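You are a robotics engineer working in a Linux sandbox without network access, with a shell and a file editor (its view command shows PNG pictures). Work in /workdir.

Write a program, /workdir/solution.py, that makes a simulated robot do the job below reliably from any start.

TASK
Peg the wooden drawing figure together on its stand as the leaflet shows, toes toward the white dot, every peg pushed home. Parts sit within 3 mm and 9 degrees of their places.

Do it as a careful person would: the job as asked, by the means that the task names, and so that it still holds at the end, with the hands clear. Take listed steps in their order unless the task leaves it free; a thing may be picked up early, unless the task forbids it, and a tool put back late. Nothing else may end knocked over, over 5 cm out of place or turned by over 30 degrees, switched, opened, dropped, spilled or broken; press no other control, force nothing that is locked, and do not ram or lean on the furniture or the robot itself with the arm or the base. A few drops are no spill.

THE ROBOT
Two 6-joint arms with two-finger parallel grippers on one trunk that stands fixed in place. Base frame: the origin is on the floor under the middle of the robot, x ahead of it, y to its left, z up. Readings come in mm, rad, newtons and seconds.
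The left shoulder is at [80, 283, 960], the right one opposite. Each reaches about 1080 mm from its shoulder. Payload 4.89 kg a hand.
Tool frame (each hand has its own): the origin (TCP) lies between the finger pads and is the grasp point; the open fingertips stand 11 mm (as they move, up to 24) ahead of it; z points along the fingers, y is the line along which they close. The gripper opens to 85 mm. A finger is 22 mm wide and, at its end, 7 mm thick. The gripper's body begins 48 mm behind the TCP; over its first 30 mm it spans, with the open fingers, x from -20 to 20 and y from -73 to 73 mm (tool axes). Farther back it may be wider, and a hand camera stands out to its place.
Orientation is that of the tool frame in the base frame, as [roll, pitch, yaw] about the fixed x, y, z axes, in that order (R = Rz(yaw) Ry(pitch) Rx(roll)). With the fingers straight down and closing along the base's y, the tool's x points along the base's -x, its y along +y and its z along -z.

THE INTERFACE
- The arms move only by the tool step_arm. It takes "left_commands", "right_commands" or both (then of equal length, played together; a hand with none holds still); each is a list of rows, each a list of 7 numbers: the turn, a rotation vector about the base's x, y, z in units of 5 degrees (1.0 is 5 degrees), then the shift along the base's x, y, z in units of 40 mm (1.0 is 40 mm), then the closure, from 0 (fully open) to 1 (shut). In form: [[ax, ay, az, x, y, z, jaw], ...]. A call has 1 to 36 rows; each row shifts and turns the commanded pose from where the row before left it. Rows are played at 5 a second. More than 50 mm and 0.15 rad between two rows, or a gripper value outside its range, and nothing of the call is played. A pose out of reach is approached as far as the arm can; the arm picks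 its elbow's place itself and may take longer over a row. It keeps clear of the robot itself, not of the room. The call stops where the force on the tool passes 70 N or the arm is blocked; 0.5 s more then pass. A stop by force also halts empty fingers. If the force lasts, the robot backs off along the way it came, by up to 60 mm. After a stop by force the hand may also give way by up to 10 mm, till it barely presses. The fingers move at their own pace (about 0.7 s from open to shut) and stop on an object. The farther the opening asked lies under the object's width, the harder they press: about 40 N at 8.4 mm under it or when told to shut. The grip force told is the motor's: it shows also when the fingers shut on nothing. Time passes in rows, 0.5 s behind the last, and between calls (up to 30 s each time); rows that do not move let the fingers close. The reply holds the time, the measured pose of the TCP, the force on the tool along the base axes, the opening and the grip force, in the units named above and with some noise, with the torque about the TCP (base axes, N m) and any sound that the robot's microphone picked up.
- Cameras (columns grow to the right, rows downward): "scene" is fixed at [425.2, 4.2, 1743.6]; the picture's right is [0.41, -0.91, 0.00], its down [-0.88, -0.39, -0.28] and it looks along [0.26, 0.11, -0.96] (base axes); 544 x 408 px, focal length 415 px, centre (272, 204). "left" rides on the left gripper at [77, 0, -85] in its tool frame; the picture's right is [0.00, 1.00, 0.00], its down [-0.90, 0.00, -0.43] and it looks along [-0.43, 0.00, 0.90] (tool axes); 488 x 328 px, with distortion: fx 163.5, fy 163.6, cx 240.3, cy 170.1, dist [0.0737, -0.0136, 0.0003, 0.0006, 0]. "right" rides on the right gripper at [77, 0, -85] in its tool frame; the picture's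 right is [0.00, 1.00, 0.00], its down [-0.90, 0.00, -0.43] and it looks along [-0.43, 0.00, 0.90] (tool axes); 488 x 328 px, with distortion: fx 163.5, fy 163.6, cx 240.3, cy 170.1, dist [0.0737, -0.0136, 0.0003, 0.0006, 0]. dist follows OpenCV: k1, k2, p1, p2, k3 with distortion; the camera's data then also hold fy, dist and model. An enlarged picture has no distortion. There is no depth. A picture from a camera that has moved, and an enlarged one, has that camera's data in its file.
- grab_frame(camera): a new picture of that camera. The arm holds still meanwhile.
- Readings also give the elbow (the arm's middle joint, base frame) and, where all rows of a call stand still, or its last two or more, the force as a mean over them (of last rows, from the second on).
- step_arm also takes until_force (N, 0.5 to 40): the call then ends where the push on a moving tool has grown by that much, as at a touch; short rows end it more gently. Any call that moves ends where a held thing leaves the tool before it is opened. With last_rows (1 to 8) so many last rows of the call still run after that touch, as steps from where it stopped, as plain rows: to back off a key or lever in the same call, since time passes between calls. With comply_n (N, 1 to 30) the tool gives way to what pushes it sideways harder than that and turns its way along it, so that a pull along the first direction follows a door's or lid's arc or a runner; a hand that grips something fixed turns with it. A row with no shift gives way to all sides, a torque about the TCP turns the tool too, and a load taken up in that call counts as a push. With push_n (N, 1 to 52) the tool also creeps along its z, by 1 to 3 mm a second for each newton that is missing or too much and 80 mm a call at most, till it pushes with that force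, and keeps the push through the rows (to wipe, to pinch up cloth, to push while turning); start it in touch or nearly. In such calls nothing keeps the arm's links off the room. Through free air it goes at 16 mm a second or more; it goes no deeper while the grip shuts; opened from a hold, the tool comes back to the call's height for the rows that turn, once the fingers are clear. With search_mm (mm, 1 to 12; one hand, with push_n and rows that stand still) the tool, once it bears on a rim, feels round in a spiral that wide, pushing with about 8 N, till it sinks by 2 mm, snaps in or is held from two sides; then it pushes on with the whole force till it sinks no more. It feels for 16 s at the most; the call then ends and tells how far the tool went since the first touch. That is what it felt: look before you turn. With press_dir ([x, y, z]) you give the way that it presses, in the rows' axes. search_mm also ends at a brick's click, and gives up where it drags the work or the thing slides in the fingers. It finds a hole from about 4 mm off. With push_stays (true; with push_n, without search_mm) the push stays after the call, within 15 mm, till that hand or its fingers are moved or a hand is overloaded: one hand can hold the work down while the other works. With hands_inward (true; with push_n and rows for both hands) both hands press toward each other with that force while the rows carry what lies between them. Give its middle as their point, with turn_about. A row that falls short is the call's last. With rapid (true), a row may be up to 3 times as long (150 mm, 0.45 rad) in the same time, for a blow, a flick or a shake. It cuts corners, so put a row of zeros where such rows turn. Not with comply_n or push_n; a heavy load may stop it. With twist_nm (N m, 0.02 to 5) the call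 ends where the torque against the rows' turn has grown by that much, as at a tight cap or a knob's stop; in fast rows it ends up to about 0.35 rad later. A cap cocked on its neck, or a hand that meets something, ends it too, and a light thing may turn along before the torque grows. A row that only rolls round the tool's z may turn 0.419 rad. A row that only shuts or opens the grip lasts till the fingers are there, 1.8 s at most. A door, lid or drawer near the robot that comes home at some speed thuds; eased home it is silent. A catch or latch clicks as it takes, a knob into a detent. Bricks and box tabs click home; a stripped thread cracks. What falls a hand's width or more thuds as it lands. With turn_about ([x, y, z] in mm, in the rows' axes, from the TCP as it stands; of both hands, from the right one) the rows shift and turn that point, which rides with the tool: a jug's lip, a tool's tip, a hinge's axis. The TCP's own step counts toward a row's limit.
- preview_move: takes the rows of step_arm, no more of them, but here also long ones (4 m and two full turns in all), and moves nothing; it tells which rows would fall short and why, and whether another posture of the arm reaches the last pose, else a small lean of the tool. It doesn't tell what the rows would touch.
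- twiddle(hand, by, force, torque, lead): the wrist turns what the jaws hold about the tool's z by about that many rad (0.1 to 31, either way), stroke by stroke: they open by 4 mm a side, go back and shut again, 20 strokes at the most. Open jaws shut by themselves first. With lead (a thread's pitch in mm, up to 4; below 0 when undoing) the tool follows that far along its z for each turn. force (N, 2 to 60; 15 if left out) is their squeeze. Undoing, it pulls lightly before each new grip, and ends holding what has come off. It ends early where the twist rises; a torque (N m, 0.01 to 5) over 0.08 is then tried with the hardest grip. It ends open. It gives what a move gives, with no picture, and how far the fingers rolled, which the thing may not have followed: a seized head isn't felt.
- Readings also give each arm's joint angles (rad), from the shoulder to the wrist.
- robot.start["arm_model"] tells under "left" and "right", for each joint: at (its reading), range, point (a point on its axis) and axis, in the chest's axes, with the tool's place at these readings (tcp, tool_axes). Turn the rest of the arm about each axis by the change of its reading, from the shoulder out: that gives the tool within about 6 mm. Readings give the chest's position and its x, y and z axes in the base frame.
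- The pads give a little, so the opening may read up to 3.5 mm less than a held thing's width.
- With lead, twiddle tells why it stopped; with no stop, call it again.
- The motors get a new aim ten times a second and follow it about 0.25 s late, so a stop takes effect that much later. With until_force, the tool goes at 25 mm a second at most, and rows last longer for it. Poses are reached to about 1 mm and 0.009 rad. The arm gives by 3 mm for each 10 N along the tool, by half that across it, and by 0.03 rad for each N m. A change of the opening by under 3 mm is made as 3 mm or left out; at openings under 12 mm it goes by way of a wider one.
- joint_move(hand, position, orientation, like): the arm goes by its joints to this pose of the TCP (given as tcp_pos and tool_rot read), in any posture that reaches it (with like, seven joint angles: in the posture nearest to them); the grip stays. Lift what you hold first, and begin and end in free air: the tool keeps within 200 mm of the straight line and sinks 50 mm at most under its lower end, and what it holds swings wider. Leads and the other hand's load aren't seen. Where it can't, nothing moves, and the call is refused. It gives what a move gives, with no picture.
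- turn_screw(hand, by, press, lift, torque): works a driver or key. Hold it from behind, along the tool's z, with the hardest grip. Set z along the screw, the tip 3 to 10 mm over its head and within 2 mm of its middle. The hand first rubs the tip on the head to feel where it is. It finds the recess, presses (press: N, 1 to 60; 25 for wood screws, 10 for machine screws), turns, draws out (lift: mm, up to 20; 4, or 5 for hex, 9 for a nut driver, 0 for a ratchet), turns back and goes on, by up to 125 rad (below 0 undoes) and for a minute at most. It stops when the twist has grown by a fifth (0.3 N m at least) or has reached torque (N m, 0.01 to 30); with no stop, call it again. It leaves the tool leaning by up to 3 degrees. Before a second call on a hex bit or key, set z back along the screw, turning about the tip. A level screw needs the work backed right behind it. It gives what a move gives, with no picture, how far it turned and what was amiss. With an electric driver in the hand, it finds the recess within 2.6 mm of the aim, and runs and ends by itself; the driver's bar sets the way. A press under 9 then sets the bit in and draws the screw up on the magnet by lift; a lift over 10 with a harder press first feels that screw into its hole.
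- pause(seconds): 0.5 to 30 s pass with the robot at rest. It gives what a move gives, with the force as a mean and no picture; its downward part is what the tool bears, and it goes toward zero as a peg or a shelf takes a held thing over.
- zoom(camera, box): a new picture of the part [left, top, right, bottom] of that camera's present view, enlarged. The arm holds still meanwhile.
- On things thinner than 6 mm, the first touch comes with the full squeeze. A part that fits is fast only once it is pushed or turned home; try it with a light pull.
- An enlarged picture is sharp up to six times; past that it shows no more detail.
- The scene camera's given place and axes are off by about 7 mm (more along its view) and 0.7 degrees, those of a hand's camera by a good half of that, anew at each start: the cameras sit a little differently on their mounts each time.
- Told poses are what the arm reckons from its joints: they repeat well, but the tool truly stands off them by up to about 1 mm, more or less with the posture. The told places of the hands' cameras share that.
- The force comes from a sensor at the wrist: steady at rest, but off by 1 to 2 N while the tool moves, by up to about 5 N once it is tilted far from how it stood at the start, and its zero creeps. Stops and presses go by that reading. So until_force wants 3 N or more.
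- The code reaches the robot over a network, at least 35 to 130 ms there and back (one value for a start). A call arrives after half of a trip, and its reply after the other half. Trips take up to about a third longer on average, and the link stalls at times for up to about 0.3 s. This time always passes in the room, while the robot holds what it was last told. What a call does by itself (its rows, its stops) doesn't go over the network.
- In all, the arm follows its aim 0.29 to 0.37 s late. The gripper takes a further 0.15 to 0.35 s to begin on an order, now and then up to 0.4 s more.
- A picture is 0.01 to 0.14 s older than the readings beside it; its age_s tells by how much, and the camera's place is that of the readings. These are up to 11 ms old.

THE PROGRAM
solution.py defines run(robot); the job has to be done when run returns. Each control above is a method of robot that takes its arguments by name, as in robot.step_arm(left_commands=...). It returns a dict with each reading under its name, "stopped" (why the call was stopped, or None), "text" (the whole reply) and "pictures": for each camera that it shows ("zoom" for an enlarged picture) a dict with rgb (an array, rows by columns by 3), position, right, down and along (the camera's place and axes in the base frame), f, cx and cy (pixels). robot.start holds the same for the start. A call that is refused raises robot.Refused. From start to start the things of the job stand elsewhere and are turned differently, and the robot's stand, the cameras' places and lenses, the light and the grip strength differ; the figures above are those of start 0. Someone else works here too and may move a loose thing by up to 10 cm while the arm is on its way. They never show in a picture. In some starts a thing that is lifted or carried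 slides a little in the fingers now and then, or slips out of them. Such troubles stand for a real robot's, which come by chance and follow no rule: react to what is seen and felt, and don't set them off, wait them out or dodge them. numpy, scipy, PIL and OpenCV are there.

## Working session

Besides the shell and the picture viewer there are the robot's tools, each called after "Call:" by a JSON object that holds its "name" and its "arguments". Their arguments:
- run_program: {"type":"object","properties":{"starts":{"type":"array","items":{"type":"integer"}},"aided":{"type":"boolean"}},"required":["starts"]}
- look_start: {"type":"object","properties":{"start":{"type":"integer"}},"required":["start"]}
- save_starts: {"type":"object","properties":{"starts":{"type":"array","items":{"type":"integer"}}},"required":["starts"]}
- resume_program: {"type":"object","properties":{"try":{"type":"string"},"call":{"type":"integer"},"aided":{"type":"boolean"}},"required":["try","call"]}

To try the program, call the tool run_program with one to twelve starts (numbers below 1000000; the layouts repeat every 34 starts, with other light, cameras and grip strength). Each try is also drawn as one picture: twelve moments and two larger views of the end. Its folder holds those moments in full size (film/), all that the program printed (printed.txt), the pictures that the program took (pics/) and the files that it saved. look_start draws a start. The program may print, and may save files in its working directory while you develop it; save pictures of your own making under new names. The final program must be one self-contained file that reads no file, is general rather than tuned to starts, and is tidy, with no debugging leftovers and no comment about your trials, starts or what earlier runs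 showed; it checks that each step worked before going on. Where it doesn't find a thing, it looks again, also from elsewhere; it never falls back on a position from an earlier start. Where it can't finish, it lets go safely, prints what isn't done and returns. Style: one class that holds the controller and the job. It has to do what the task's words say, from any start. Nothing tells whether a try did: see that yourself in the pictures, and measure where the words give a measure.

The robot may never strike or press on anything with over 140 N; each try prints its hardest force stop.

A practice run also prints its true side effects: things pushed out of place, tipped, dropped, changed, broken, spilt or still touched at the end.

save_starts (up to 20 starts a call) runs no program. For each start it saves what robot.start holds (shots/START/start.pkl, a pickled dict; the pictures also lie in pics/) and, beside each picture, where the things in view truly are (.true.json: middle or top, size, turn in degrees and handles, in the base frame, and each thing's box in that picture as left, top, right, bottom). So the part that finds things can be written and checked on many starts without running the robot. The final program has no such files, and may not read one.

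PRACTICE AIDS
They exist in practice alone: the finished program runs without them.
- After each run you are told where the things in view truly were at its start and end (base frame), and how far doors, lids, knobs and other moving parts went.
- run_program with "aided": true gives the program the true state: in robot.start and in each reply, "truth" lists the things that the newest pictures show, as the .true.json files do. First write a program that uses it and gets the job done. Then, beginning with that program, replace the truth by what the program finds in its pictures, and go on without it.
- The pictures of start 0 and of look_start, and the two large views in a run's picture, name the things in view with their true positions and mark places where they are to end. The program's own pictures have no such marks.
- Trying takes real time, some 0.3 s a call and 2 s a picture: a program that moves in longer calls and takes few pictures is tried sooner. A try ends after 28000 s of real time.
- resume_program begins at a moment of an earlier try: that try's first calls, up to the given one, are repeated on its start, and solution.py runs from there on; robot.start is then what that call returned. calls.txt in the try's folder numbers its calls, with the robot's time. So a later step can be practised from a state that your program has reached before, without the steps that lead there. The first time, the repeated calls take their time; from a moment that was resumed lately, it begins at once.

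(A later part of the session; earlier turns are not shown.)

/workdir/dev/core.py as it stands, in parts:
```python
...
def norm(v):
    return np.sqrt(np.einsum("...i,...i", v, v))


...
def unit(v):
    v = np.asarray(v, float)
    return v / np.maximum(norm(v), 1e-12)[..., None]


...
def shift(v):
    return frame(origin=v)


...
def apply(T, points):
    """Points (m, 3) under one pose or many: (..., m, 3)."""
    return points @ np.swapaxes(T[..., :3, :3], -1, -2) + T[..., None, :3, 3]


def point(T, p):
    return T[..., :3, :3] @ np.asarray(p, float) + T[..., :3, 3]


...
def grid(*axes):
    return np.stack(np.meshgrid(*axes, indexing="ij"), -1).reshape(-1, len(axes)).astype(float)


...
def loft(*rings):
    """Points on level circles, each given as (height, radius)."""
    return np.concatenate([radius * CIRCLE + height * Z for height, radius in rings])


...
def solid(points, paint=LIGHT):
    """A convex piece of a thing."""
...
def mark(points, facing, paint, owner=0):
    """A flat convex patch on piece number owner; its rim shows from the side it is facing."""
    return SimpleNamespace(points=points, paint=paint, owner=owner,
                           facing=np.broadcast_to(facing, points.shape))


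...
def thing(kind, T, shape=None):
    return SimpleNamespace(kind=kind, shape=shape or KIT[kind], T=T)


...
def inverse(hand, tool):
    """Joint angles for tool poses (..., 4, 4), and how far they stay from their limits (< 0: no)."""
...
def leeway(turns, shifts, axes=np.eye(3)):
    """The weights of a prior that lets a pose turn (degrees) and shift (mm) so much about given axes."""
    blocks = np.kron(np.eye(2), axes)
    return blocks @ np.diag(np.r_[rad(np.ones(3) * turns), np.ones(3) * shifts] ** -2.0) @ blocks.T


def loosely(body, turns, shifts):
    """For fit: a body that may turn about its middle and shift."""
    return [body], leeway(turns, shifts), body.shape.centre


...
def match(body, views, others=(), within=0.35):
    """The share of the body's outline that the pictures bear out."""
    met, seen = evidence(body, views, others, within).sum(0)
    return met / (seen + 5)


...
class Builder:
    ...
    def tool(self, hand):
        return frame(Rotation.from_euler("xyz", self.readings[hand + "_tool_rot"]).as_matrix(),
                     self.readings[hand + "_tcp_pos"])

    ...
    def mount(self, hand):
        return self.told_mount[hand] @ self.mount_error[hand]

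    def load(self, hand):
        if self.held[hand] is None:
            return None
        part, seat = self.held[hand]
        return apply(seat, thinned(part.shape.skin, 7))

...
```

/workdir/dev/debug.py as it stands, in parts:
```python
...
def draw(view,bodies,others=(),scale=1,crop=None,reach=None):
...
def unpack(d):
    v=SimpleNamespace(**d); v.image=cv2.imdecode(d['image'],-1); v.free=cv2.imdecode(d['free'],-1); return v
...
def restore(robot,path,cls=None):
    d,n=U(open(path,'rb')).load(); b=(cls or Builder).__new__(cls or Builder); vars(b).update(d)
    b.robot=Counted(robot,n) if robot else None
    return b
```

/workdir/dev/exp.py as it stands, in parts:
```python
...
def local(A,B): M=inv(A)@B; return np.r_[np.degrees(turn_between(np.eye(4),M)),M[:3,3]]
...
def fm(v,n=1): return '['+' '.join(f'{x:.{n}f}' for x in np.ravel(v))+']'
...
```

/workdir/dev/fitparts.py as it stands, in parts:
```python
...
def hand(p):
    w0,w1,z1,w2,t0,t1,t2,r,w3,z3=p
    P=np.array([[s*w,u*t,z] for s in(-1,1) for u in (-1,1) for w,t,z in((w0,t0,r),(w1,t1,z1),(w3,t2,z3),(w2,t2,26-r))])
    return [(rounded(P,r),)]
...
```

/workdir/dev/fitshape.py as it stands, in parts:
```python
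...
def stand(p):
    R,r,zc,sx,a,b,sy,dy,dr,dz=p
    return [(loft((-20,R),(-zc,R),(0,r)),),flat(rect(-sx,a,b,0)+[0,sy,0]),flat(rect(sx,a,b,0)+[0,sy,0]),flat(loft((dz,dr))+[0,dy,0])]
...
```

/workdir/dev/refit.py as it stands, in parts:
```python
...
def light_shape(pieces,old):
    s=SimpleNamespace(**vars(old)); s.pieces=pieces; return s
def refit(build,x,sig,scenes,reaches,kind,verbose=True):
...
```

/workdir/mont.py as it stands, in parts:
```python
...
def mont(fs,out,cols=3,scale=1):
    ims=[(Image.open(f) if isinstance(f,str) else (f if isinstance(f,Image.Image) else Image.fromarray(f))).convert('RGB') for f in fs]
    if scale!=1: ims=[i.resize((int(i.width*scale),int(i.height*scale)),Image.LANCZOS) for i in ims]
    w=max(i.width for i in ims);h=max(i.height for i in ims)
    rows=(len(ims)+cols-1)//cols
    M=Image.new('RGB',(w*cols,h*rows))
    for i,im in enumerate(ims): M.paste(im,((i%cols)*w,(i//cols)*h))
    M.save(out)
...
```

Call:
{"name": "run_program", "arguments": {"starts": [1,6,7,17]}}

```text
start 1: the program ran to its end; ended at 1296 s after 1154 calls; force stops 0; side effects: none; picture: runs/019_start1/film.png
truly, at the start (base frame, mm): figure stand middle [689.0, 54.0, 748.0], turned 131.0 degrees; wooden foot middle [738.0, 262.0, 753.0], turned -171.0 degrees; wooden shin middle [690.0, 363.0, 772.0], turned -90.0 degrees; wooden thigh middle [630.0, 386.0, 747.0], turned 177.0 degrees; wooden foot middle [611.0, -172.0, 753.0], turned -17.0 degrees; wooden shin middle [879.0, -263.0, 772.0], turned -90.0 degrees; wooden thigh middle [750.0, -377.0, 739.0], turned 44.0 degrees; wooden pelvis middle [823.0, 155.0, 757.0], turned -136.0 degrees; waist ball middle [913.0, -300.0, 752.0], turned -115.0 degrees;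 wooden chest middle [879.0, -107.0, 769.0], turned -90.0 degrees; wooden neck middle [897.0, 125.0, 750.0], turned -40.0 degrees; wooden head middle [883.0, 19.0, 758.0], turned 3.0 degrees; red beret middle [829.0, 279.0, 749.0], turned -165.0 degrees; wooden upper arm middle [674.0, 166.0, 764.0], turned 134.0 degrees; wooden forearm middle [614.0, 348.0, 760.0], turned -71.0 degrees; wooden hand middle [690.0, 285.0, 758.0], turned -90.0 degrees
truly, at the end (base frame, mm): figure stand middle [689.0, 54.0, 748.0], turned 131.0 degrees; wooden foot middle [807.0, -21.0, 753.0], turned 51.0 degrees; wooden shin middle [690.0, 363.0, 772.0], turned -90.0 degrees; wooden thigh middle [630.0, 386.0, 747.0], turned 177.0 degrees; wooden foot middle [704.0, 51.0, 763.0], turned 131.0 degrees; wooden shin middle [879.0, -263.0, 772.0], turned -90.0 degrees; wooden thigh middle [750.0, -377.0, 739.0], turned 44.0 degrees; wooden pelvis middle [823.0, 155.0, 757.0], turned -136.0 degrees; waist ball middle [913.0, -300.0, 752.0], turned -115.0 degrees; wooden chest middle [879.0, -107.0, 769.0], turned -90.0 degrees; wooden neck middle [897.0, 125.0, 750.0], turned -40.0 degrees; wooden head middle [883.0, 19.0, 758.0], turned 3.0 degrees; red beret middle [829.0, 279.0, 749.0], turned -165.0 degrees; wooden upper arm middle [674.0, 166.0, 764.0], turned 134.0 degrees; wooden forearm middle [614.0, 348.0, 760.0], turned -71.0 degrees; wooden hand middle [690.0, 285.0, 758.0], turned -90.0 degrees
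Not done: foot, shin, shin, thigh, thigh, pelvis, waist, chest, neck, head, beret, upper arm, upper arm, forearm, forearm, hand, hand (the foot does not go into its hole).

start 6: the program ran to its end; ended at 1202 s after 1172 calls; force stops 0; side effects: figure thigh on the floor; picture: runs/019_start6/film.png
truly, at the start (base frame, mm): figure stand middle [851.0, 99.0, 748.0], turned -90.0 degrees; wooden foot middle [883.0, 276.0, 753.0], turned 125.0 degrees; wooden shin middle [735.0, 412.0, 772.0], turned -90.0 degrees; wooden thigh middle [890.0, 405.0, 747.0], turned 177.0 degrees; wooden foot middle [694.0, 98.0, 753.0], turned 93.0 degrees; wooden shin middle [927.0, -214.0, 772.0], turned -90.0 degrees; wooden thigh middle [696.0, -197.0, 747.0], turned 6.0 degrees; wooden pelvis middle [736.0, 213.0, 757.0], turned 166.0 degrees; waist ball middle [882.0, -135.0, 752.0], turned -44.0 degrees; wooden chest middle [965.0, -30.0, 767.0], turned 85.0 degrees; wooden neck middle [967.0, 87.0, 750.0], turned -12.0 degrees; wooden head middle [664.0, 165.0, 758.0], turned -109.0 degrees; red beret middle [897.0, 209.0, 749.0], turned -46.0 degrees; wooden upper arm middle [753.0, 139.0, 764.0], turned 145.0 degrees; wooden forearm middle [894.0, 459.0, 760.0], turned 169.0 degrees; wooden hand middle [735.0, 334.0, 758.0], turned -90.0 degrees
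truly, at the end (base frame, mm): figure stand middle [851.0, 99.0, 748.0], turned -90.0 degrees; wooden foot middle [842.0, 87.0, 763.0], turned -90.0 degrees; wooden shin middle [851.0, 87.0, 801.0], turned -5.0 degrees; wooden thigh middle [851.0, 112.0, 858.0], turned 81.0 degrees; wooden foot middle [842.0, 112.0, 763.0], turned -90.0 degrees; wooden shin middle [851.0, 112.0, 801.0], turned -1.0 degrees; wooden thigh middle [501.0, -321.0, 14.0], turned -106.0 degrees; wooden pelvis middle [736.0, 213.0, 757.0], turned 166.0 degrees; waist ball middle [882.0, -135.0, 752.0], turned -44.0 degrees; wooden chest middle [965.0, -30.0, 767.0], turned 85.0 degrees; wooden neck middle [967.0, 87.0, 750.0], turned -12.0 degrees; wooden head middle [664.0, 165.0, 758.0], turned -109.0 degrees; red beret middle [897.0, 209.0, 749.0], turned -46.0 degrees; wooden upper arm middle [753.0, 139.0, 764.0], turned 145.0 degrees; wooden forearm middle [892.0, 543.0, 736.0], turned 100.0 degrees; wooden hand middle [735.0, 334.0, 758.0], turned -90.0 degrees
Not done: thigh, pelvis, waist, chest, neck, head, beret, upper arm, upper arm, forearm, forearm, hand, hand (no thigh was found).

start 7: the program ran to its end; ended at 1159 s after 1058 calls; force stops 0; side effects: none; picture: runs/019_start7/film.png
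truly, at the start (base frame, mm): figure stand middle [838.0, 152.0, 748.0], turned 148.0 degrees; wooden foot middle [729.0, 324.0, 753.0], turned -159.0 degrees; wooden shin middle [690.0, 413.0, 772.0], turned -90.0 degrees; wooden thigh middle [946.0, 374.0, 765.0], turned 57.0 degrees; wooden foot middle [589.0, 110.0, 738.0], turned 90.0 degrees; wooden shin middle [880.0, -213.0, 772.0], turned -90.0 degrees; wooden thigh middle [737.0, -258.0, 747.0], turned 155.0 degrees; wooden pelvis middle [716.0, 218.0, 757.0], turned 92.0 degrees; waist ball middle [900.0, -270.0, 752.0], turned 147.0 degrees; wooden chest middle [694.0, 34.0, 767.0], turned 156.0 degrees; wooden neck middle [671.0, 157.0, 750.0], turned -132.0 degrees; wooden head middle [822.0, -2.0, 758.0], turned 174.0 degrees; red beret middle [921.0, 285.0, 748.0], turned -72.0 degrees; wooden upper arm middle [663.0, 204.0, 764.0], turned -86.0 degrees; wooden forearm middle [633.0, 224.0, 760.0], turned -97.0 degrees; wooden hand middle [690.0, 335.0, 758.0], turned -90.0 degrees
truly, at the end (base frame, mm): figure stand middle [838.0, 152.0, 748.0], turned 148.0 degrees; wooden foot middle [654.0, 57.0, 753.0], turned -63.0 degrees; wooden shin middle [690.0, 413.0, 772.0], turned -90.0 degrees; wooden thigh middle [946.0, 374.0, 765.0], turned 57.0 degrees; wooden foot middle [589.0, 110.0, 738.0], turned 90.0 degrees; wooden shin middle [880.0, -213.0, 772.0], turned -90.0 degrees; wooden thigh middle [737.0, -258.0, 747.0], turned 155.0 degrees; wooden pelvis middle [716.0, 218.0, 757.0], turned 92.0 degrees; waist ball middle [900.0, -270.0, 752.0], turned 147.0 degrees; wooden chest middle [759.0, 9.0, 751.0], turned 178.0 degrees; wooden neck middle [671.0, 157.0, 750.0], turned -132.0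 degrees; wooden head middle [822.0, -2.0, 758.0], turned 174.0 degrees; red beret middle [921.0, 285.0, 748.0], turned -72.0 degrees; wooden upper arm middle [663.0, 204.0, 764.0], turned -86.0 degrees; wooden forearm middle [633.0, 224.0, 760.0], turned -97.0 degrees; wooden hand middle [690.0, 335.0, 758.0], turned -90.0 degrees
Not done: foot, foot, shin, shin, thigh, thigh, pelvis, waist, chest, neck, head, beret, upper arm, upper arm, forearm, forearm, hand, hand (the foot does not go into its hole).

start 17: the program ran to its end; ended at 981 s after 717 calls; force stops 0; side effects: none; picture: runs/019_start17/film.png
truly, at the start (base frame, mm): figure stand middle [882.0, 134.0, 748.0], turned -9.0 degrees; wooden foot middle [765.0, 133.0, 753.0], turned -179.0 degrees; wooden shin middle [740.0, 413.0, 772.0], turned -90.0 degrees; wooden thigh middle [698.0, 407.0, 747.0], turned -25.0 degrees; wooden foot middle [969.0, 16.0, 753.0], turned -114.0 degrees; wooden shin middle [930.0, -213.0, 772.0], turned -90.0 degrees; wooden thigh middle [933.0, -275.0, 747.0], turned 32.0 degrees; wooden pelvis middle [743.0, 76.0, 757.0], turned 61.0 degrees; waist ball middle [779.0, -178.0, 752.0], turned 32.0 degrees; wooden chest middle [746.0, 5.0, 767.0], turned -8.0 degrees; wooden neck middle [791.0, 230.0, 750.0], turned 117.0 degrees; wooden head middle [908.0, 19.0, 758.0], turned -25.0 degrees; red beret middle [872.0, 338.0, 749.0], turned 7.0 degrees; wooden upper arm middle [763.0, 252.0, 764.0], turned 129.0 degrees; wooden forearm middle [676.0, 314.0, 760.0], turned 3.0 degrees; wooden hand middle [740.0, 335.0, 758.0], turned -90.0 degrees
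truly, at the end (base frame, mm): figure stand middle [882.0, 133.0, 748.0], turned -9.0 degrees; wooden foot middle [757.0, 170.0, 753.0], turned 107.0 degrees; wooden shin middle [740.0, 413.0, 772.0], turned -90.0 degrees; wooden thigh middle [698.0, 407.0, 747.0], turned -25.0 degrees; wooden foot middle [684.0, 108.0, 753.0], turned -32.0 degrees; wooden shin middle [930.0, -213.0, 772.0], turned -90.0 degrees; wooden thigh middle [933.0, -275.0, 747.0], turned 32.0 degrees; wooden pelvis middle [743.0, 76.0, 757.0], turned 61.0 degrees; waist ball middle [779.0, -178.0, 752.0], turned 32.0 degrees; wooden chest middle [746.0, 5.0, 767.0], turned -8.0 degrees; wooden neck middle [791.0, 230.0, 750.0], turned 117.0 degrees; wooden head middle [908.0, 19.0, 758.0], turned -25.0 degrees; red beret middle [872.0, 338.0, 749.0], turned 7.0 degrees; wooden upper arm middle [763.0, 252.0, 764.0], turned 129.0 degrees; wooden forearm middle [676.0, 314.0, 760.0], turned 3.0 degrees; wooden hand middle [740.0, 335.0, 758.0], turned -90.0 degrees
Not done: foot, foot, shin, shin, thigh, thigh, pelvis, waist, chest, neck, head, beret, upper arm, upper arm, forearm, forearm, hand, hand (the foot and its hole cannot be made out).
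```

```bash
cd /workdir && for s in 1 7 17; do echo == $s; cut -c1-150 runs/019_start$s/log.txt | head -$((s==1?34:20)); done
```

```text
== 1
174 t173 GRIP foot at[739 260 754] t0>0 l0/w33/d6/x-0=1.9
180 t216   look 0.91 [-0.4 0.2 -0.2 0.0 -0.3 -0.2]
194 t234   held 0.87 [0.4 0.7 -0.7 0.5 0.0 -0.8] gap 33.6
205 t245   sight [-0.6 -0.8 0.1 -0.8 -0.8 17.9] [112 138 114 139] [73 88 237 346]
214 t250   depth [0.4 0.1 -0.1 0.7 0.4 9.7] stopped in row 5  [-0.4 0.4 0.3]
225 t257   sight [-0.2 -0.4 0.4 -0.8 -0.9 18.1] [108 137 110 138] [74 88 237 346]
236 t264   depth [0.5 0.1 -0.0 -0.3 0.3 10.5] stopped in row 5  [0.4 0.5 0.5]
245 t269   sight [-0.0 0.4 -0.9 -0.7 0.3 16.9] [113 136 103 137] [85 97 231 349]
256 t276   depth [-0.1 0.4 0.0 0.8 0.9 9.9] stopped in row 5  [-1.7 -1.1 1.5]
257 t278   SETBACK the foot does not go into its hole
265 t298   held 0.90 [0.5 0.2 0.3 0.1 -0.4 -0.6] gap 33.6
273 t309   look 0.91 [-0.5 0.5 -0.1 -0.2 -0.4 -0.7]
274 t314 GRIP foot at[612 -169 754] t0>0 l0/w33/d6/x0=1.9
278 t324   look 0.92 [-0.5 -0.2 0.2 0.1 -0.3 -0.4]
291 t343   held 0.87 [0.3 -0.7 0.8 0.0 0.2 -0.8] gap 33.6
302 t363   sight [-0.0 1.0 -0.7 0.2 -1.1 18.7] [115 138 84 110] [64 90 247 326]
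312 t368   depth [0.1 0.1 -0.0 0.3 -0.4 10.5] stopped in row 5  [-0.1 0.6 0.0]
325 t379   sight [-0.3 0.5 0.4 0.4 1.9 16.7] [116 138 102 135] [92 99 269 334]
334 t384   depth [-0.5 0.2 -0.9 -0.3 -0.6 0.6] stopped in row 9  [0.0 0.1 -0.1]
342 t390   seat [-0.8 1.2 -1.2 -0.5 -0.5 0.5] 0.88
342 t390 GRIP foot at[805 -1 752] t0>0 l0/w33/d6/x-0=2.0
349 t411   look 0.91 [-0.0 -0.1 0.1 -0.0 0.1 -0.0]
364 t430   held 0.82 [0.1 0.8 -0.9 0.3 0.1 -0.0] gap 33.6
376 t441   sight [0.4 -1.1 1.2 -1.0 -1.5 18.5] [110 139 51 61] [78 90 208 268]
387 t448   depth [-0.1 -0.1 -0.2 -0.6 -0.1 10.0] stopped in row 5  [0.2 0.5 0.1]
400 t458   sight [0.4 0.9 -1.5 0.4 -0.2 16.9] [123 139 19 21] [77 89 184 262]
411 t465   depth [0.0 0.5 -0.1 0.6 0.6 9.9] stopped in row 5  [0.0 0.5 0.5]
422 t472   sight [-0.5 -0.3 0.1 0.7 0.1 17.4] [124 139 22 22] [78 90 187 260]
432 t478   depth [0.0 0.7 -0.6 -0.5 -0.2 10.0] stopped in row 5  [-0.2 0.6 0.4]
433 t480   SETBACK the foot does not go into its hole
442 t495   held 0.80 [0.0 -0.1 0.2 -0.2 -0.0 0.1] gap 33.6
450 t506   look 0.90 [-0.6 0.3 0.5 0.1 0.1 -0.4]
451 t511 GRIP foot at[775 -30 753] t0>0 l0/w33/d6/x-0=3.1
455 t520   look 0.91 [-0.0 0.1 -0.0 -0.1 -0.0 -0.1]
== 7
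179 t162 GRIP foot at[730 321 753] t0>0 l0/w33/d6/x-0=2.2
185 t205   look 0.91 [-0.6 0.3 -0.5 -0.2 0.1 -0.2]
198 t221   held 0.84 [0.3 0.4 -1.0 1.0 0.3 -0.9] gap 33.5
208 t231   sight [1.9 -0.2 2.0 -1.0 -1.4 17.4] [108 137 46 57] [40 56 271 337]
216 t236   depth [0.4 0.1 -0.1 -0.1 -0.2 10.8] stopped in row 4  [-0.1 0.1 0.6]
224 t240   sight [-0.3 -0.5 0.0 -0.1 -0.4 16.9] [102 140 47 56] [30 50 271 335]
233 t245   depth [0.1 0.3 0.0 -0.2 -0.5 10.9] stopped in row 4  [0.3 0.2 0.4]
244 t252   sight [-1.3 -0.2 -0.9 0.8 -0.3 16.3] [110 139 17 36] [28 49 254 442]
251 t259   sight [-0.8 -0.2 -0.6 0.8 1.7 16.3] [104 141 22 30 80 131] [34 53 254 444 313 442]
261 t265   depth [-1.0 0.1 0.2 -0.1 0.2 9.7] stopped in row 5  [0.0 0.2 -0.1]
262 t267   SETBACK the foot does not go into its hole
270 t288   held 0.83 [-0.2 0.2 0.2 0.6 0.2 -0.7] gap 33.5
278 t298   look 0.90 [-0.4 0.6 0.2 -0.8 0.2 -0.7]
279 t303 GRIP foot at[754 69 752] t0>0 l0/w33/d6/x-0=3.0
283 t313   look 0.91 [0.0 -0.1 -0.1 -0.1 0.1 -0.1]
287 t319   miss stopped in row 9 (left hand): the force on the tool changed by as much as was asked; the c 49.5 33.1
289 t322   SETBACK the left hand did not get hold of the foot
347 t361 GRIP foot at[754 69 753] t0>0 l0/w33/d6/x-0=3.0
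352 t378   look 0.92 [-0.3 0.3 -0.2 -0.1 0.0 -0.2]
365 t393   held 0.83 [0.1 0.6 -1.1 0.6 0.8 -0.8] gap 33.5
== 17
183 t164 GRIP foot at[972 14 753] t1>0 l30/w15/d11/x7=4.2
190 t206   look 0.89 [0.7 0.1 -0.4 0.1 0.1 -0.1]
205 t225   held 0.85 [0.6 -0.4 0.0 -0.4 1.0 -0.2] gap 14.4
219 t241   sight [-2.0 -0.1 -1.2 -1.0 -0.6 17.8] [69 95 68 114] [112 115 94 213]
226 t251   sight [-4.4 -0.3 -0.9 -0.9 -0.8 18.0] [70 97 73 112 58 105] [112 115 112 226 133 412]
234 t287   sight [-4.1 0.1 -0.8 -0.8 -0.7 17.9] [66 98 75 114 62 105 63 97] [110 114 120 232 134 411 210 391]
234 t287   SETBACK the foot and its hole cannot be made out
243 t306   held 0.82 [-0.2 0.3 0.4 -0.5 -0.1 0.0] gap 14.4
252 t316   look 0.92 [3.6 -0.4 0.1 1.1 -1.3 -0.0]
253 t321 GRIP foot at[765 129 753] t0>0 l0/w33/d6/x0=2.7
257 t332   look 0.88 [-1.0 -0.5 0.2 -0.2 0.3 -0.1]
270 t350   held 0.83 [0.3 -0.2 0.0 -0.9 -0.0 -1.2] gap 33.7
280 t359   sight [0.1 0.1 -0.2 -0.8 1.1 17.0] [124 148 54 84] [33 51 184 439]
288 t367   sight [0.5 -0.4 -1.1 -0.6 1.2 17.6] [127 146 46 79 48 73] [32 50 191 440 173 423]
296 t378   sight [0.1 -0.5 -0.6 -0.3 1.1 17.9] [126 146 44 79 54 72 80 120] [32 50 182 452 195 425 173 433]
296 t378   SETBACK the foot and its hole cannot be made out
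306 t410   held 0.81 [-0.5 0.1 -0.4 -0.6 0.1 -0.4] gap 33.7
314 t420   look 0.88 [-0.6 -0.4 0.3 0.7 -0.8 -1.2]
315 t425 GRIP foot at[694 150 753] t3>0 l0/w33/d6/x0=3.0
319 t435   look 0.88 [-3.5 0.3 -0.3 -0.6 0.1 0.1]
```

```bash
cd /workdir && python3 -c "
import cv2,numpy as np
def L(r,f): return cv2.imread(f'runs/019_start{r}/dbg/{f}.jpg')
cv2.imwrite('v.png',np.concatenate([L(17,'0234_sight'),L(17,'0296_sight'),np.concatenate([L(1,'0205_sight'),L(1,'0214_depth')],1),np.concatenate([L(7,'0208_sight'),L(7,'0216_depth')],1)],0))
"
```

```text
(no output)
```

View /workdir/v.png

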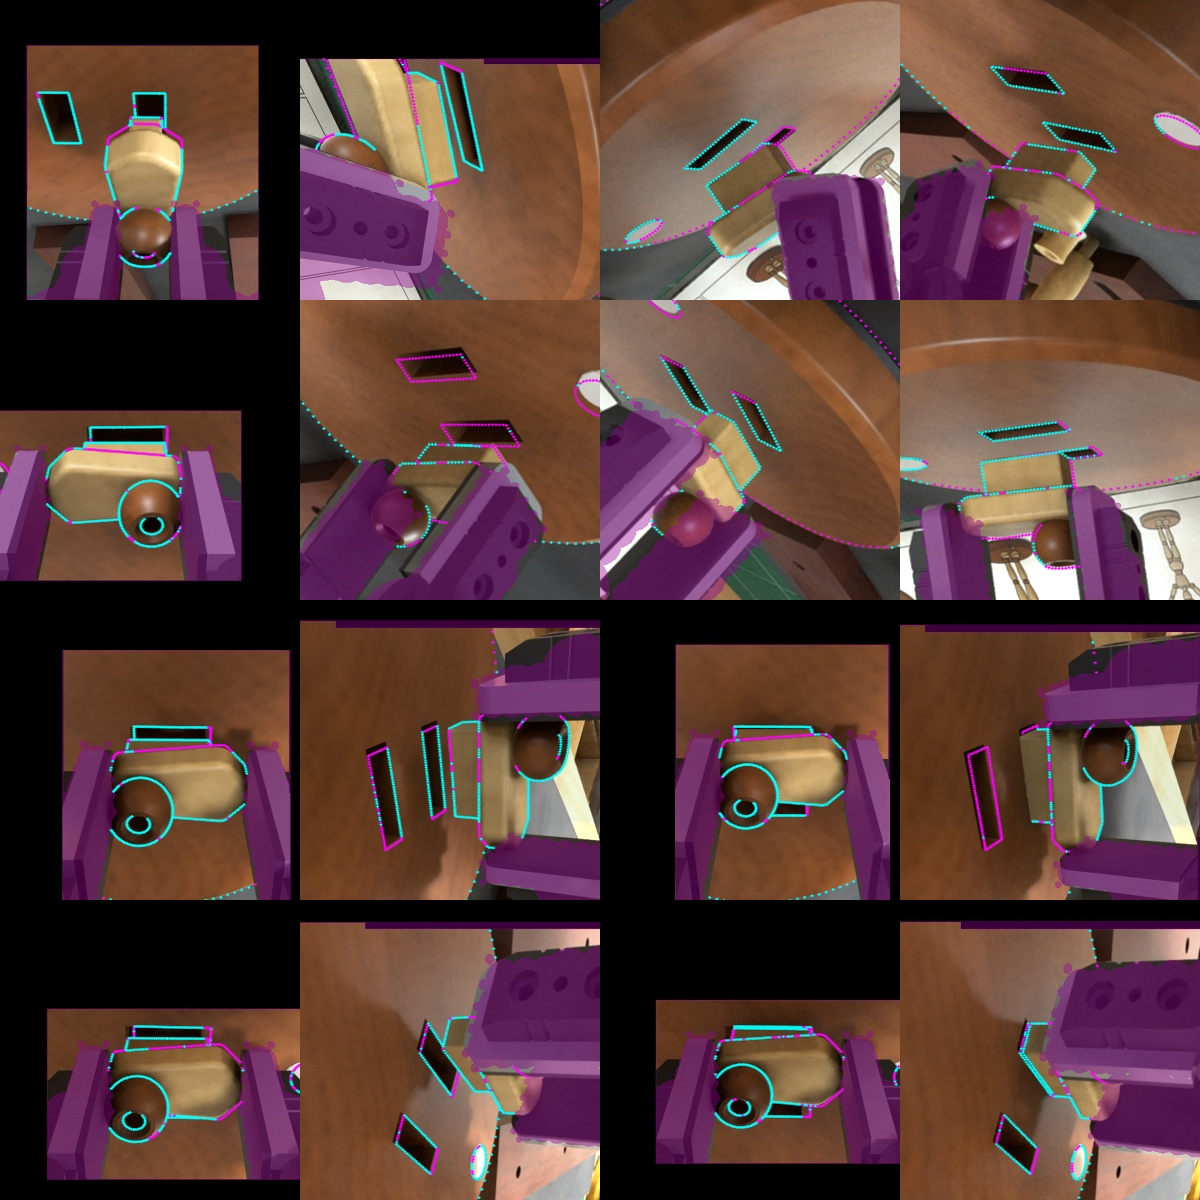

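```bash
cd /workdir/dev
cat > t_viewerr.py <<'EOF'
from refit import *
import glob
for s in (1,7,17):
    run=f'/workdir/runs/019_start{s}'
    ck=sorted(glob.glob(run+'/ck_*.pkl'),key=lambda f:int(f.split('_')[-1][:-4]))[0]; b=restore(None,ck)
    print(s,[fm(local(np.eye(4),b.mount_error[h])) for h in SIDE])
    seen=set()
    for f in sorted(glob.glob(run+'/dbg/*_sight.pkl'))[:9]:
        views,fig,part=U(open(f,'rb')).load()
        for v in map(unpack,views):
            key=tuple(v.tool[:3,3].round(1))
            if key in seen: continue
            seen.add(key); T0=v.tool@b.mount(v.hand); best=[]
            for d in grid((-2,0,2),(-2,0,2),[0]):
                v.T=T0@shift(d); fit([([b.stand],leeway(1e-3,1e-3),ORIGIN)],[v],(3,2,1.5,1,.7,.5),[part],[([v],leeway(.4,3))]); best.append((match(b.stand,[v],[part],.5),v.T))
            m,v.T=max(best,key=lambda e:e[0]); c=b.stand.T[:3,3]
            print('  ',f[-14:-10],v.hand[0],f'm{m:.2f}','dist',int(norm(T0[:3,3]-c)),'el',int(np.degrees(np.arcsin(unit(T0[:3,3]-c)[2]))),'cam',fm(local(T0,v.T),2),'at stand',fm(point(T0@inv(v.T),c)-c))
EOF
python3 t_viewerr.py
```

```text
1 ['[-0.2 -0.2 -0.1 0.1 -0.2 15.4]', '[-0.6 0.2 -0.1 -2.0 -3.2 -7.0]']
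   0205 l m0.87 dist 140 el 53 cam [0.04 0.06 0.02 -0.05 0.42 0.82] at stand [-0.5 0.4 0.6]
   0205 r m0.80 dist 143 el 34 cam [0.08 -0.19 -0.06 0.49 0.97 -3.33] at stand [-0.3 3.1 -1.7]
   0225 l m0.87 dist 140 el 53 cam [-0.00 0.15 0.00 -0.41 0.21 0.68] at stand [-0.3 0.4 0.5]
   0245 l m0.90 dist 139 el 53 cam [0.01 0.14 -0.00 -0.31 0.36 0.79] at stand [-0.4 0.5 0.6]
   0302 l m0.90 dist 140 el 53 cam [0.09 0.01 -0.05 -0.47 0.00 0.39] at stand [-0.3 -0.3 0.5]
   0302 r m0.82 dist 144 el 33 cam [-0.17 0.01 0.13 1.14 -0.08 -3.45] at stand [3.2 0.8 -1.0]
   0325 l m0.91 dist 139 el 53 cam [0.02 -0.05 -0.05 -0.24 0.07 0.49] at stand [-0.1 -0.4 0.5]
   0325 r m0.79 dist 192 el 33 cam [0.09 0.17 0.11 -0.56 -0.06 0.13] at stand [-0.0 0.2 0.4]
   0376 l m0.93 dist 141 el 53 cam [0.09 0.12 -0.00 -0.31 0.53 0.71] at stand [-0.4 0.5 0.5]
   0376 r m0.75 dist 147 el 33 cam [-0.25 0.27 0.13 -2.40 -0.06 -2.73] at stand [1.6 2.7 -0.7]
   0400 l m0.92 dist 140 el 54 cam [0.11 -0.08 -0.01 0.54 0.65 0.92] at stand [-0.8 0.3 0.7]
   0400 r m0.67 dist 152 el 31 cam [-0.11 0.29 0.05 -1.68 0.67 -2.96] at stand [2.5 1.7 -0.4]
   0422 l m0.91 dist 140 el 53 cam [0.11 -0.02 -0.01 0.15 0.80 0.55] at stand [-0.6 0.5 0.3]
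   0422 r m0.67 dist 152 el 31 cam [-0.12 0.34 -0.01 -1.69 0.47 -3.06] at stand [2.6 1.6 -0.4]
   0584 l m0.85 dist 142 el 53 cam [0.10 -0.01 0.01 0.18 0.63 0.39] at stand [-0.5 0.3 0.2]
   0584 r m0.74 dist 146 el 33 cam [-0.25 0.27 0.10 -2.26 -0.07 -2.54] at stand [1.4 2.5 -0.7]
7 ['[-0.5 0.0 -0.1 0.9 -3.4 -0.2]', '[-0.1 0.3 -0.2 -0.0 -6.8 8.4]']
   0208 l m0.74 dist 156 el 53 cam [-0.08 -0.08 -0.04 0.40 -0.01 0.57] at stand [-0.5 0.1 0.4]
   0208 r m0.82 dist 147 el 32 cam [-0.09 0.29 -0.07 -1.30 0.47 -3.20] at stand [1.1 2.9 -0.8]
   0224 l m0.75 dist 155 el 53 cam [-0.07 -0.09 -0.04 0.15 0.03 0.83] at stand [-0.4 0.4 0.6]
   0244 l m0.80 dist 154 el 53 cam [-0.09 0.08 -0.05 -0.20 0.11 0.63] at stand [-0.5 0.3 0.4]
   0244 r m0.59 dist 147 el 32 cam [-0.19 0.31 -0.14 -1.39 -0.56 -2.58] at stand [1.2 2.2 -0.4]
   0251 r m0.71 dist 194 el 46 cam [-0.04 -0.02 -0.08 -0.20 0.39 -0.09] at stand [0.5 0.4 -0.2]
   0375 l m0.75 dist 157 el 52 cam [-0.08 -0.02 -0.04 -0.14 -0.03 0.87] at stand [-0.4 0.4 0.7]
   0375 r m0.79 dist 148 el 33 cam [-0.02 0.20 -0.08 -1.32 0.82 -3.43] at stand [1.1 3.3 -0.8]
   0396 l m0.83 dist 157 el 53 cam [0.06 0.06 -0.09 -0.10 0.75 0.63] at stand [-0.8 0.4 0.3]
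   0396 r m0.82 dist 144 el 33 cam [-0.00 0.26 -0.03 -1.28 0.94 -3.24] at stand [1.0 3.1 -1.0]
   0416 l m0.80 dist 157 el 52 cam [-0.03 -0.03 -0.09 -0.14 0.45 0.63] at stand [-0.5 0.6 0.3]
   0470 l m0.83 dist 156 el 53 cam [0.06 -0.01 -0.09 0.19 0.60 0.20] at stand [-0.5 0.1 -0.0]
   0470 r m0.74 dist 147 el 32 cam [-0.24 0.35 0.14 -2.50 0.31 -2.40] at stand [1.1 2.7 -0.9]
   0478 r m0.56 dist 278 el 17 cam [0.08 -0.09 0.07 0.28 0.18 0.43] at stand [-0.2 0.0 0.3]
17 ['[0.1 -0.1 -0.1 3.3 -1.3 1.3]', '[-1.0 0.7 0.1 -7.3 -7.1 4.3]']
   0219 l m0.93 dist 134 el 36 cam [0.01 -0.03 -0.02 -0.38 0.02 0.30] at stand [-0.5 -0.2 0.2]
   0219 r m0.71 dist 161 el 29 cam [0.03 -0.02 0.03 4.70 5.44 -6.73] at stand [8.8 1.6 -4.0]
   0226 r m0.51 dist 282 el 17 cam [-0.21 0.13 -0.36 1.20 -0.16 -7.78] at stand [6.9 -2.9 -0.5]
   0234 r m0.60 dist 265 el 18 cam [0.27 0.17 -0.09 -0.19 2.75 3.23] at stand [2.0 -2.4 -0.7]
   0280 l m0.79 dist 154 el 54 cam [0.05 0.08 0.01 -0.23 0.78 0.31] at stand [-0.7 0.1 0.0]
   0280 r m0.56 dist 266 el 31 cam [0.29 0.07 -0.09 0.12 3.15 2.81] at stand [2.1 -2.2 -0.4]
   0288 r m0.56 dist 278 el 17 cam [0.45 -0.04 -0.38 1.07 2.88 1.00] at stand [0.9 -1.5 -0.6]
   0296 r m0.54 dist 283 el 17 cam [-0.33 0.20 -0.64 2.36 -1.37 -7.89] at stand [6.7 -3.2 -1.2]
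   0344 l m0.91 dist 142 el 63 cam [-0.06 0.06 -0.02 0.21 0.33 -2.39] at stand [0.5 -0.5 -2.4]
   0344 r m0.57 dist 272 el 17 cam [0.42 0.09 -0.24 0.26 3.40 2.09] at stand [1.3 -2.0 -0.4]
   0352 r m0.56 dist 263 el 18 cam [0.47 0.01 -0.35 1.04 2.93 1.29] at stand [0.9 -1.8 -0.1]
   0374 l m0.88 dist 141 el 63 cam [-0.20 -0.09 0.01 1.02 -0.18 -2.38] at stand [0.6 -0.9 -2.3]
   0374 r m0.58 dist 273 el 17 cam [0.36 0.06 -0.13 0.88 2.93 3.57] at stand [0.7 -3.6 -0.1]
```

```bash
cd /workdir/dev && python3 - <<'EOF'
from refit import *
import glob
ims=[]
for s,n,k in ((1,205,1),(1,325,1),(17,219,1),(17,296,3)):
    run=f'/workdir/runs/019_start{s}'
    ck=sorted(glob.glob(run+'/ck_*.pkl'),key=lambda f:int(f.split('_')[-1][:-4]))[0]; b=restore(None,ck)
    views,fig,part=U(open(f'{run}/dbg/{n:04d}_sight.pkl','rb')).load(); v=unpack(views[k]); v.T=v.tool@b.mount(v.hand)
    q=inverse(v.hand,v.tool)[0]; c=apply(inv(v.T),b.stand.T[None,:3,3])[0]
    print(s,n,'q',fm(q,2),'tool',fm(v.tool[:3,3],0),'z',fm(v.tool[:3,2],2),'ray',fm(c[:2]/c[2],2),'f',round(v.f),v.image.shape)
    ims.append(draw(v,[b.stand],[part],scale=600/max(v.image.shape)))
mont(ims,'/workdir/v.png',2)
for s in (1,17):
    run=f'/workdir/runs/019_start{s}'
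    ck=sorted(glob.glob(run+'/ck_*.pkl'),key=lambda f:int(f.split('_')[-1][:-4]))[0]; b=restore(None,ck); print(b.stand.T[:3,3],b.table,{k:v for k,v in b.lens['right'].items() if k in('f','fy','cx','cy','dist')})
EOF
```

```text
1 205 q [0.17 1.19 0.82 1.69 0.55 -0.44] tool [793 55 801] z [-0.31 0.81 -0.50] ray [-0.08 -0.65] f 677 (599, 899, 3)
1 325 q [0.79 0.97 1.29 2.84 2.18 -0.09] tool [658 180 844] z [0.73 -0.08 -0.68] ray [-0.41 -0.70] f 880 (600, 886, 3)
17 219 q [0.58 1.12 1.10 2.96 1.56 -1.11] tool [765 206 800] z [0.56 0.38 -0.74] ray [-0.53 -0.74] f 780 (596, 884, 3)
17 296 q [0.82 1.32 0.70 2.98 2.39 0.62] tool [747 249 885] z [0.92 -0.09 -0.39] ray [-0.42 -0.34] f 889 (600, 893, 3)
[688.8   53.8  758.19] 730.1327960284832 {'f': 163.5, 'cx': 240.3, 'cy': 170.1, 'fy': 163.6, 'dist': array([ 0.07, -0.01,  0.  ,  0.  ,  0.  ])}
[882.48 133.37 757.81] 729.8287699176267 {'f': 163.5, 'cx': 240.3, 'cy': 170.1, 'fy': 163.6, 'dist': array([ 0.07, -0.01,  0.  ,  0.  ,  0.  ])}
```

View /workdir/v.png

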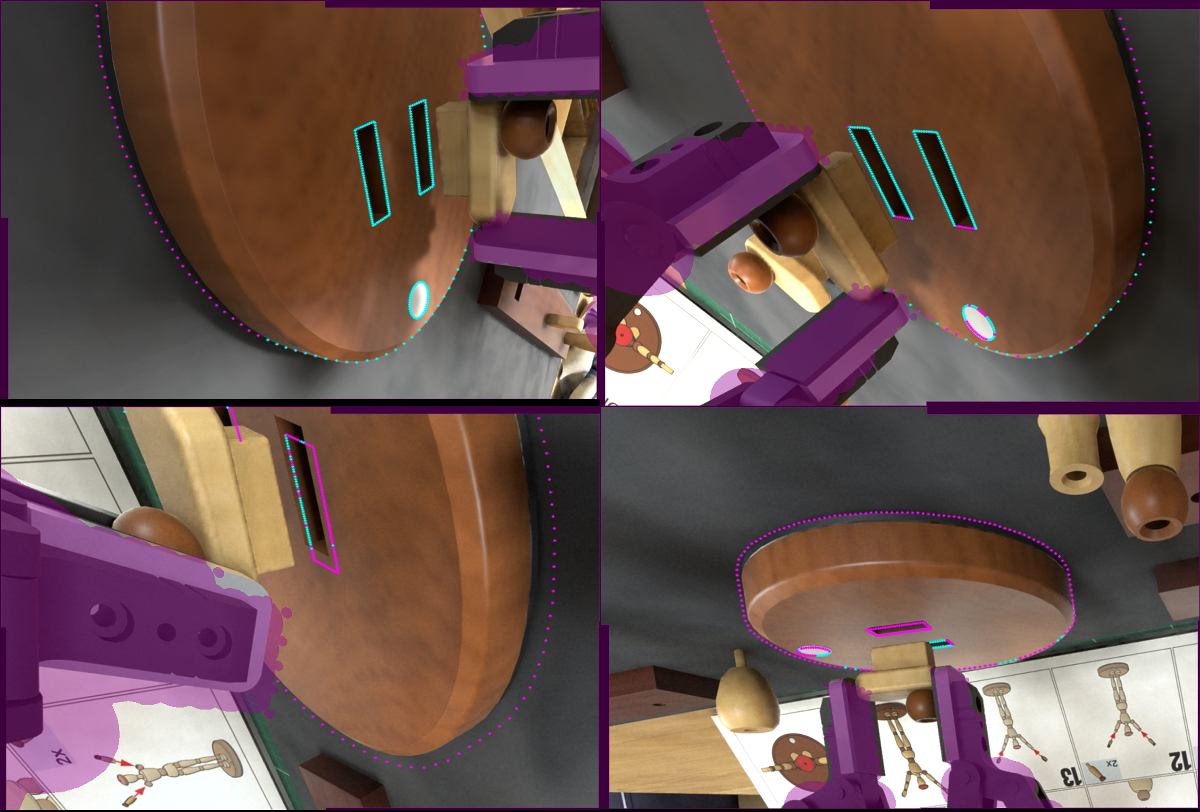

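```bash
cd /workdir/dev && cat > fit_stand.py <<'EOF'
from refit import *
import glob
def build(x):
    slots=[shift(s*x[8]*X) for s in (-1,1)]
    return [solid(loft((x[0],x[9]),(x[0]+1.5,62),(x[1],62),(0,x[2])),BROWN),mark(loft((x[10],x[3]))+x[4]*Y,Z,WHITE),*[mark(apply(sl,grid((-x[5],x[5]),(x[6],x[7]),[0])),Z,DARK) for sl in slots]]
x=[-17.7,-3.2,57.9,6.05,48,4.1,-5.1,17.1,12.5,61.8,.2]
sc=[]
for s in (1,6,7,17):
    run=f'/workdir/runs/019_start{s}'; seen=set()
    for f in sorted(glob.glob(run+'/dbg/*_sight.pkl'))[:14]:
        views,fig,part=U(open(f,'rb')).load()
        if part.kind!='foot': continue
        for v in map(unpack,views[1:]):
            key=tuple((v.tool[:3,3]/5).round())
            if key in seen: continue
            seen.add(key); best=[]
            for d in grid((-3,0,3),(-3,0,3),[0]):
                body=thing('stand',shift(d)@fig[0].T,light_shape(build(x),KIT['stand']))
                fit([loosely(body,.4,4)],[v],(4,3,2,1.5,1),[part]+fig[1:]); best.append((match(body,[v],[part]+fig[1:],.7),body))
            m,body=max(best,key=lambda e:e[0])
            if m>.55: sc.append(SimpleNamespace(views=[v],body=body,others=[part]+fig[1:],prior=leeway(.3,3)))
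x=refit(build,x,[1.5]*11,sc,(1.5,1,1,.7,.7,.5,.5),'stand')
ims=[draw(s.views[0],[s.body],s.others,scale=600/max(s.views[0].image.shape)) for s in sc[::max(1,len(sc)//6)][:6]]
mont(ims,'/workdir/v.png',2)
EOF
python3 fit_stand.py
```

```text
x [-16.15 -3.04 58.19 6.14 48.15 4.13 -5.11 17.17 12.51 62.18 0.28] 
sd [0.03 0.05 0.05 0.02 0.04 0.01 0.04 0.04 0.02 0.04 0.03] 
match [0.96 0.97 0.97 0.95 0.91 0.96 0.89 0.78 0.92 0.79 0.86 0.90 0.83 0.92 0.91 0.89 0.87 0.90 0.96 0.82 0.85 0.89 0.90 0.84 0.81 0.89 0.84 0.92 0.77 0.82 0.83 0.78]
```

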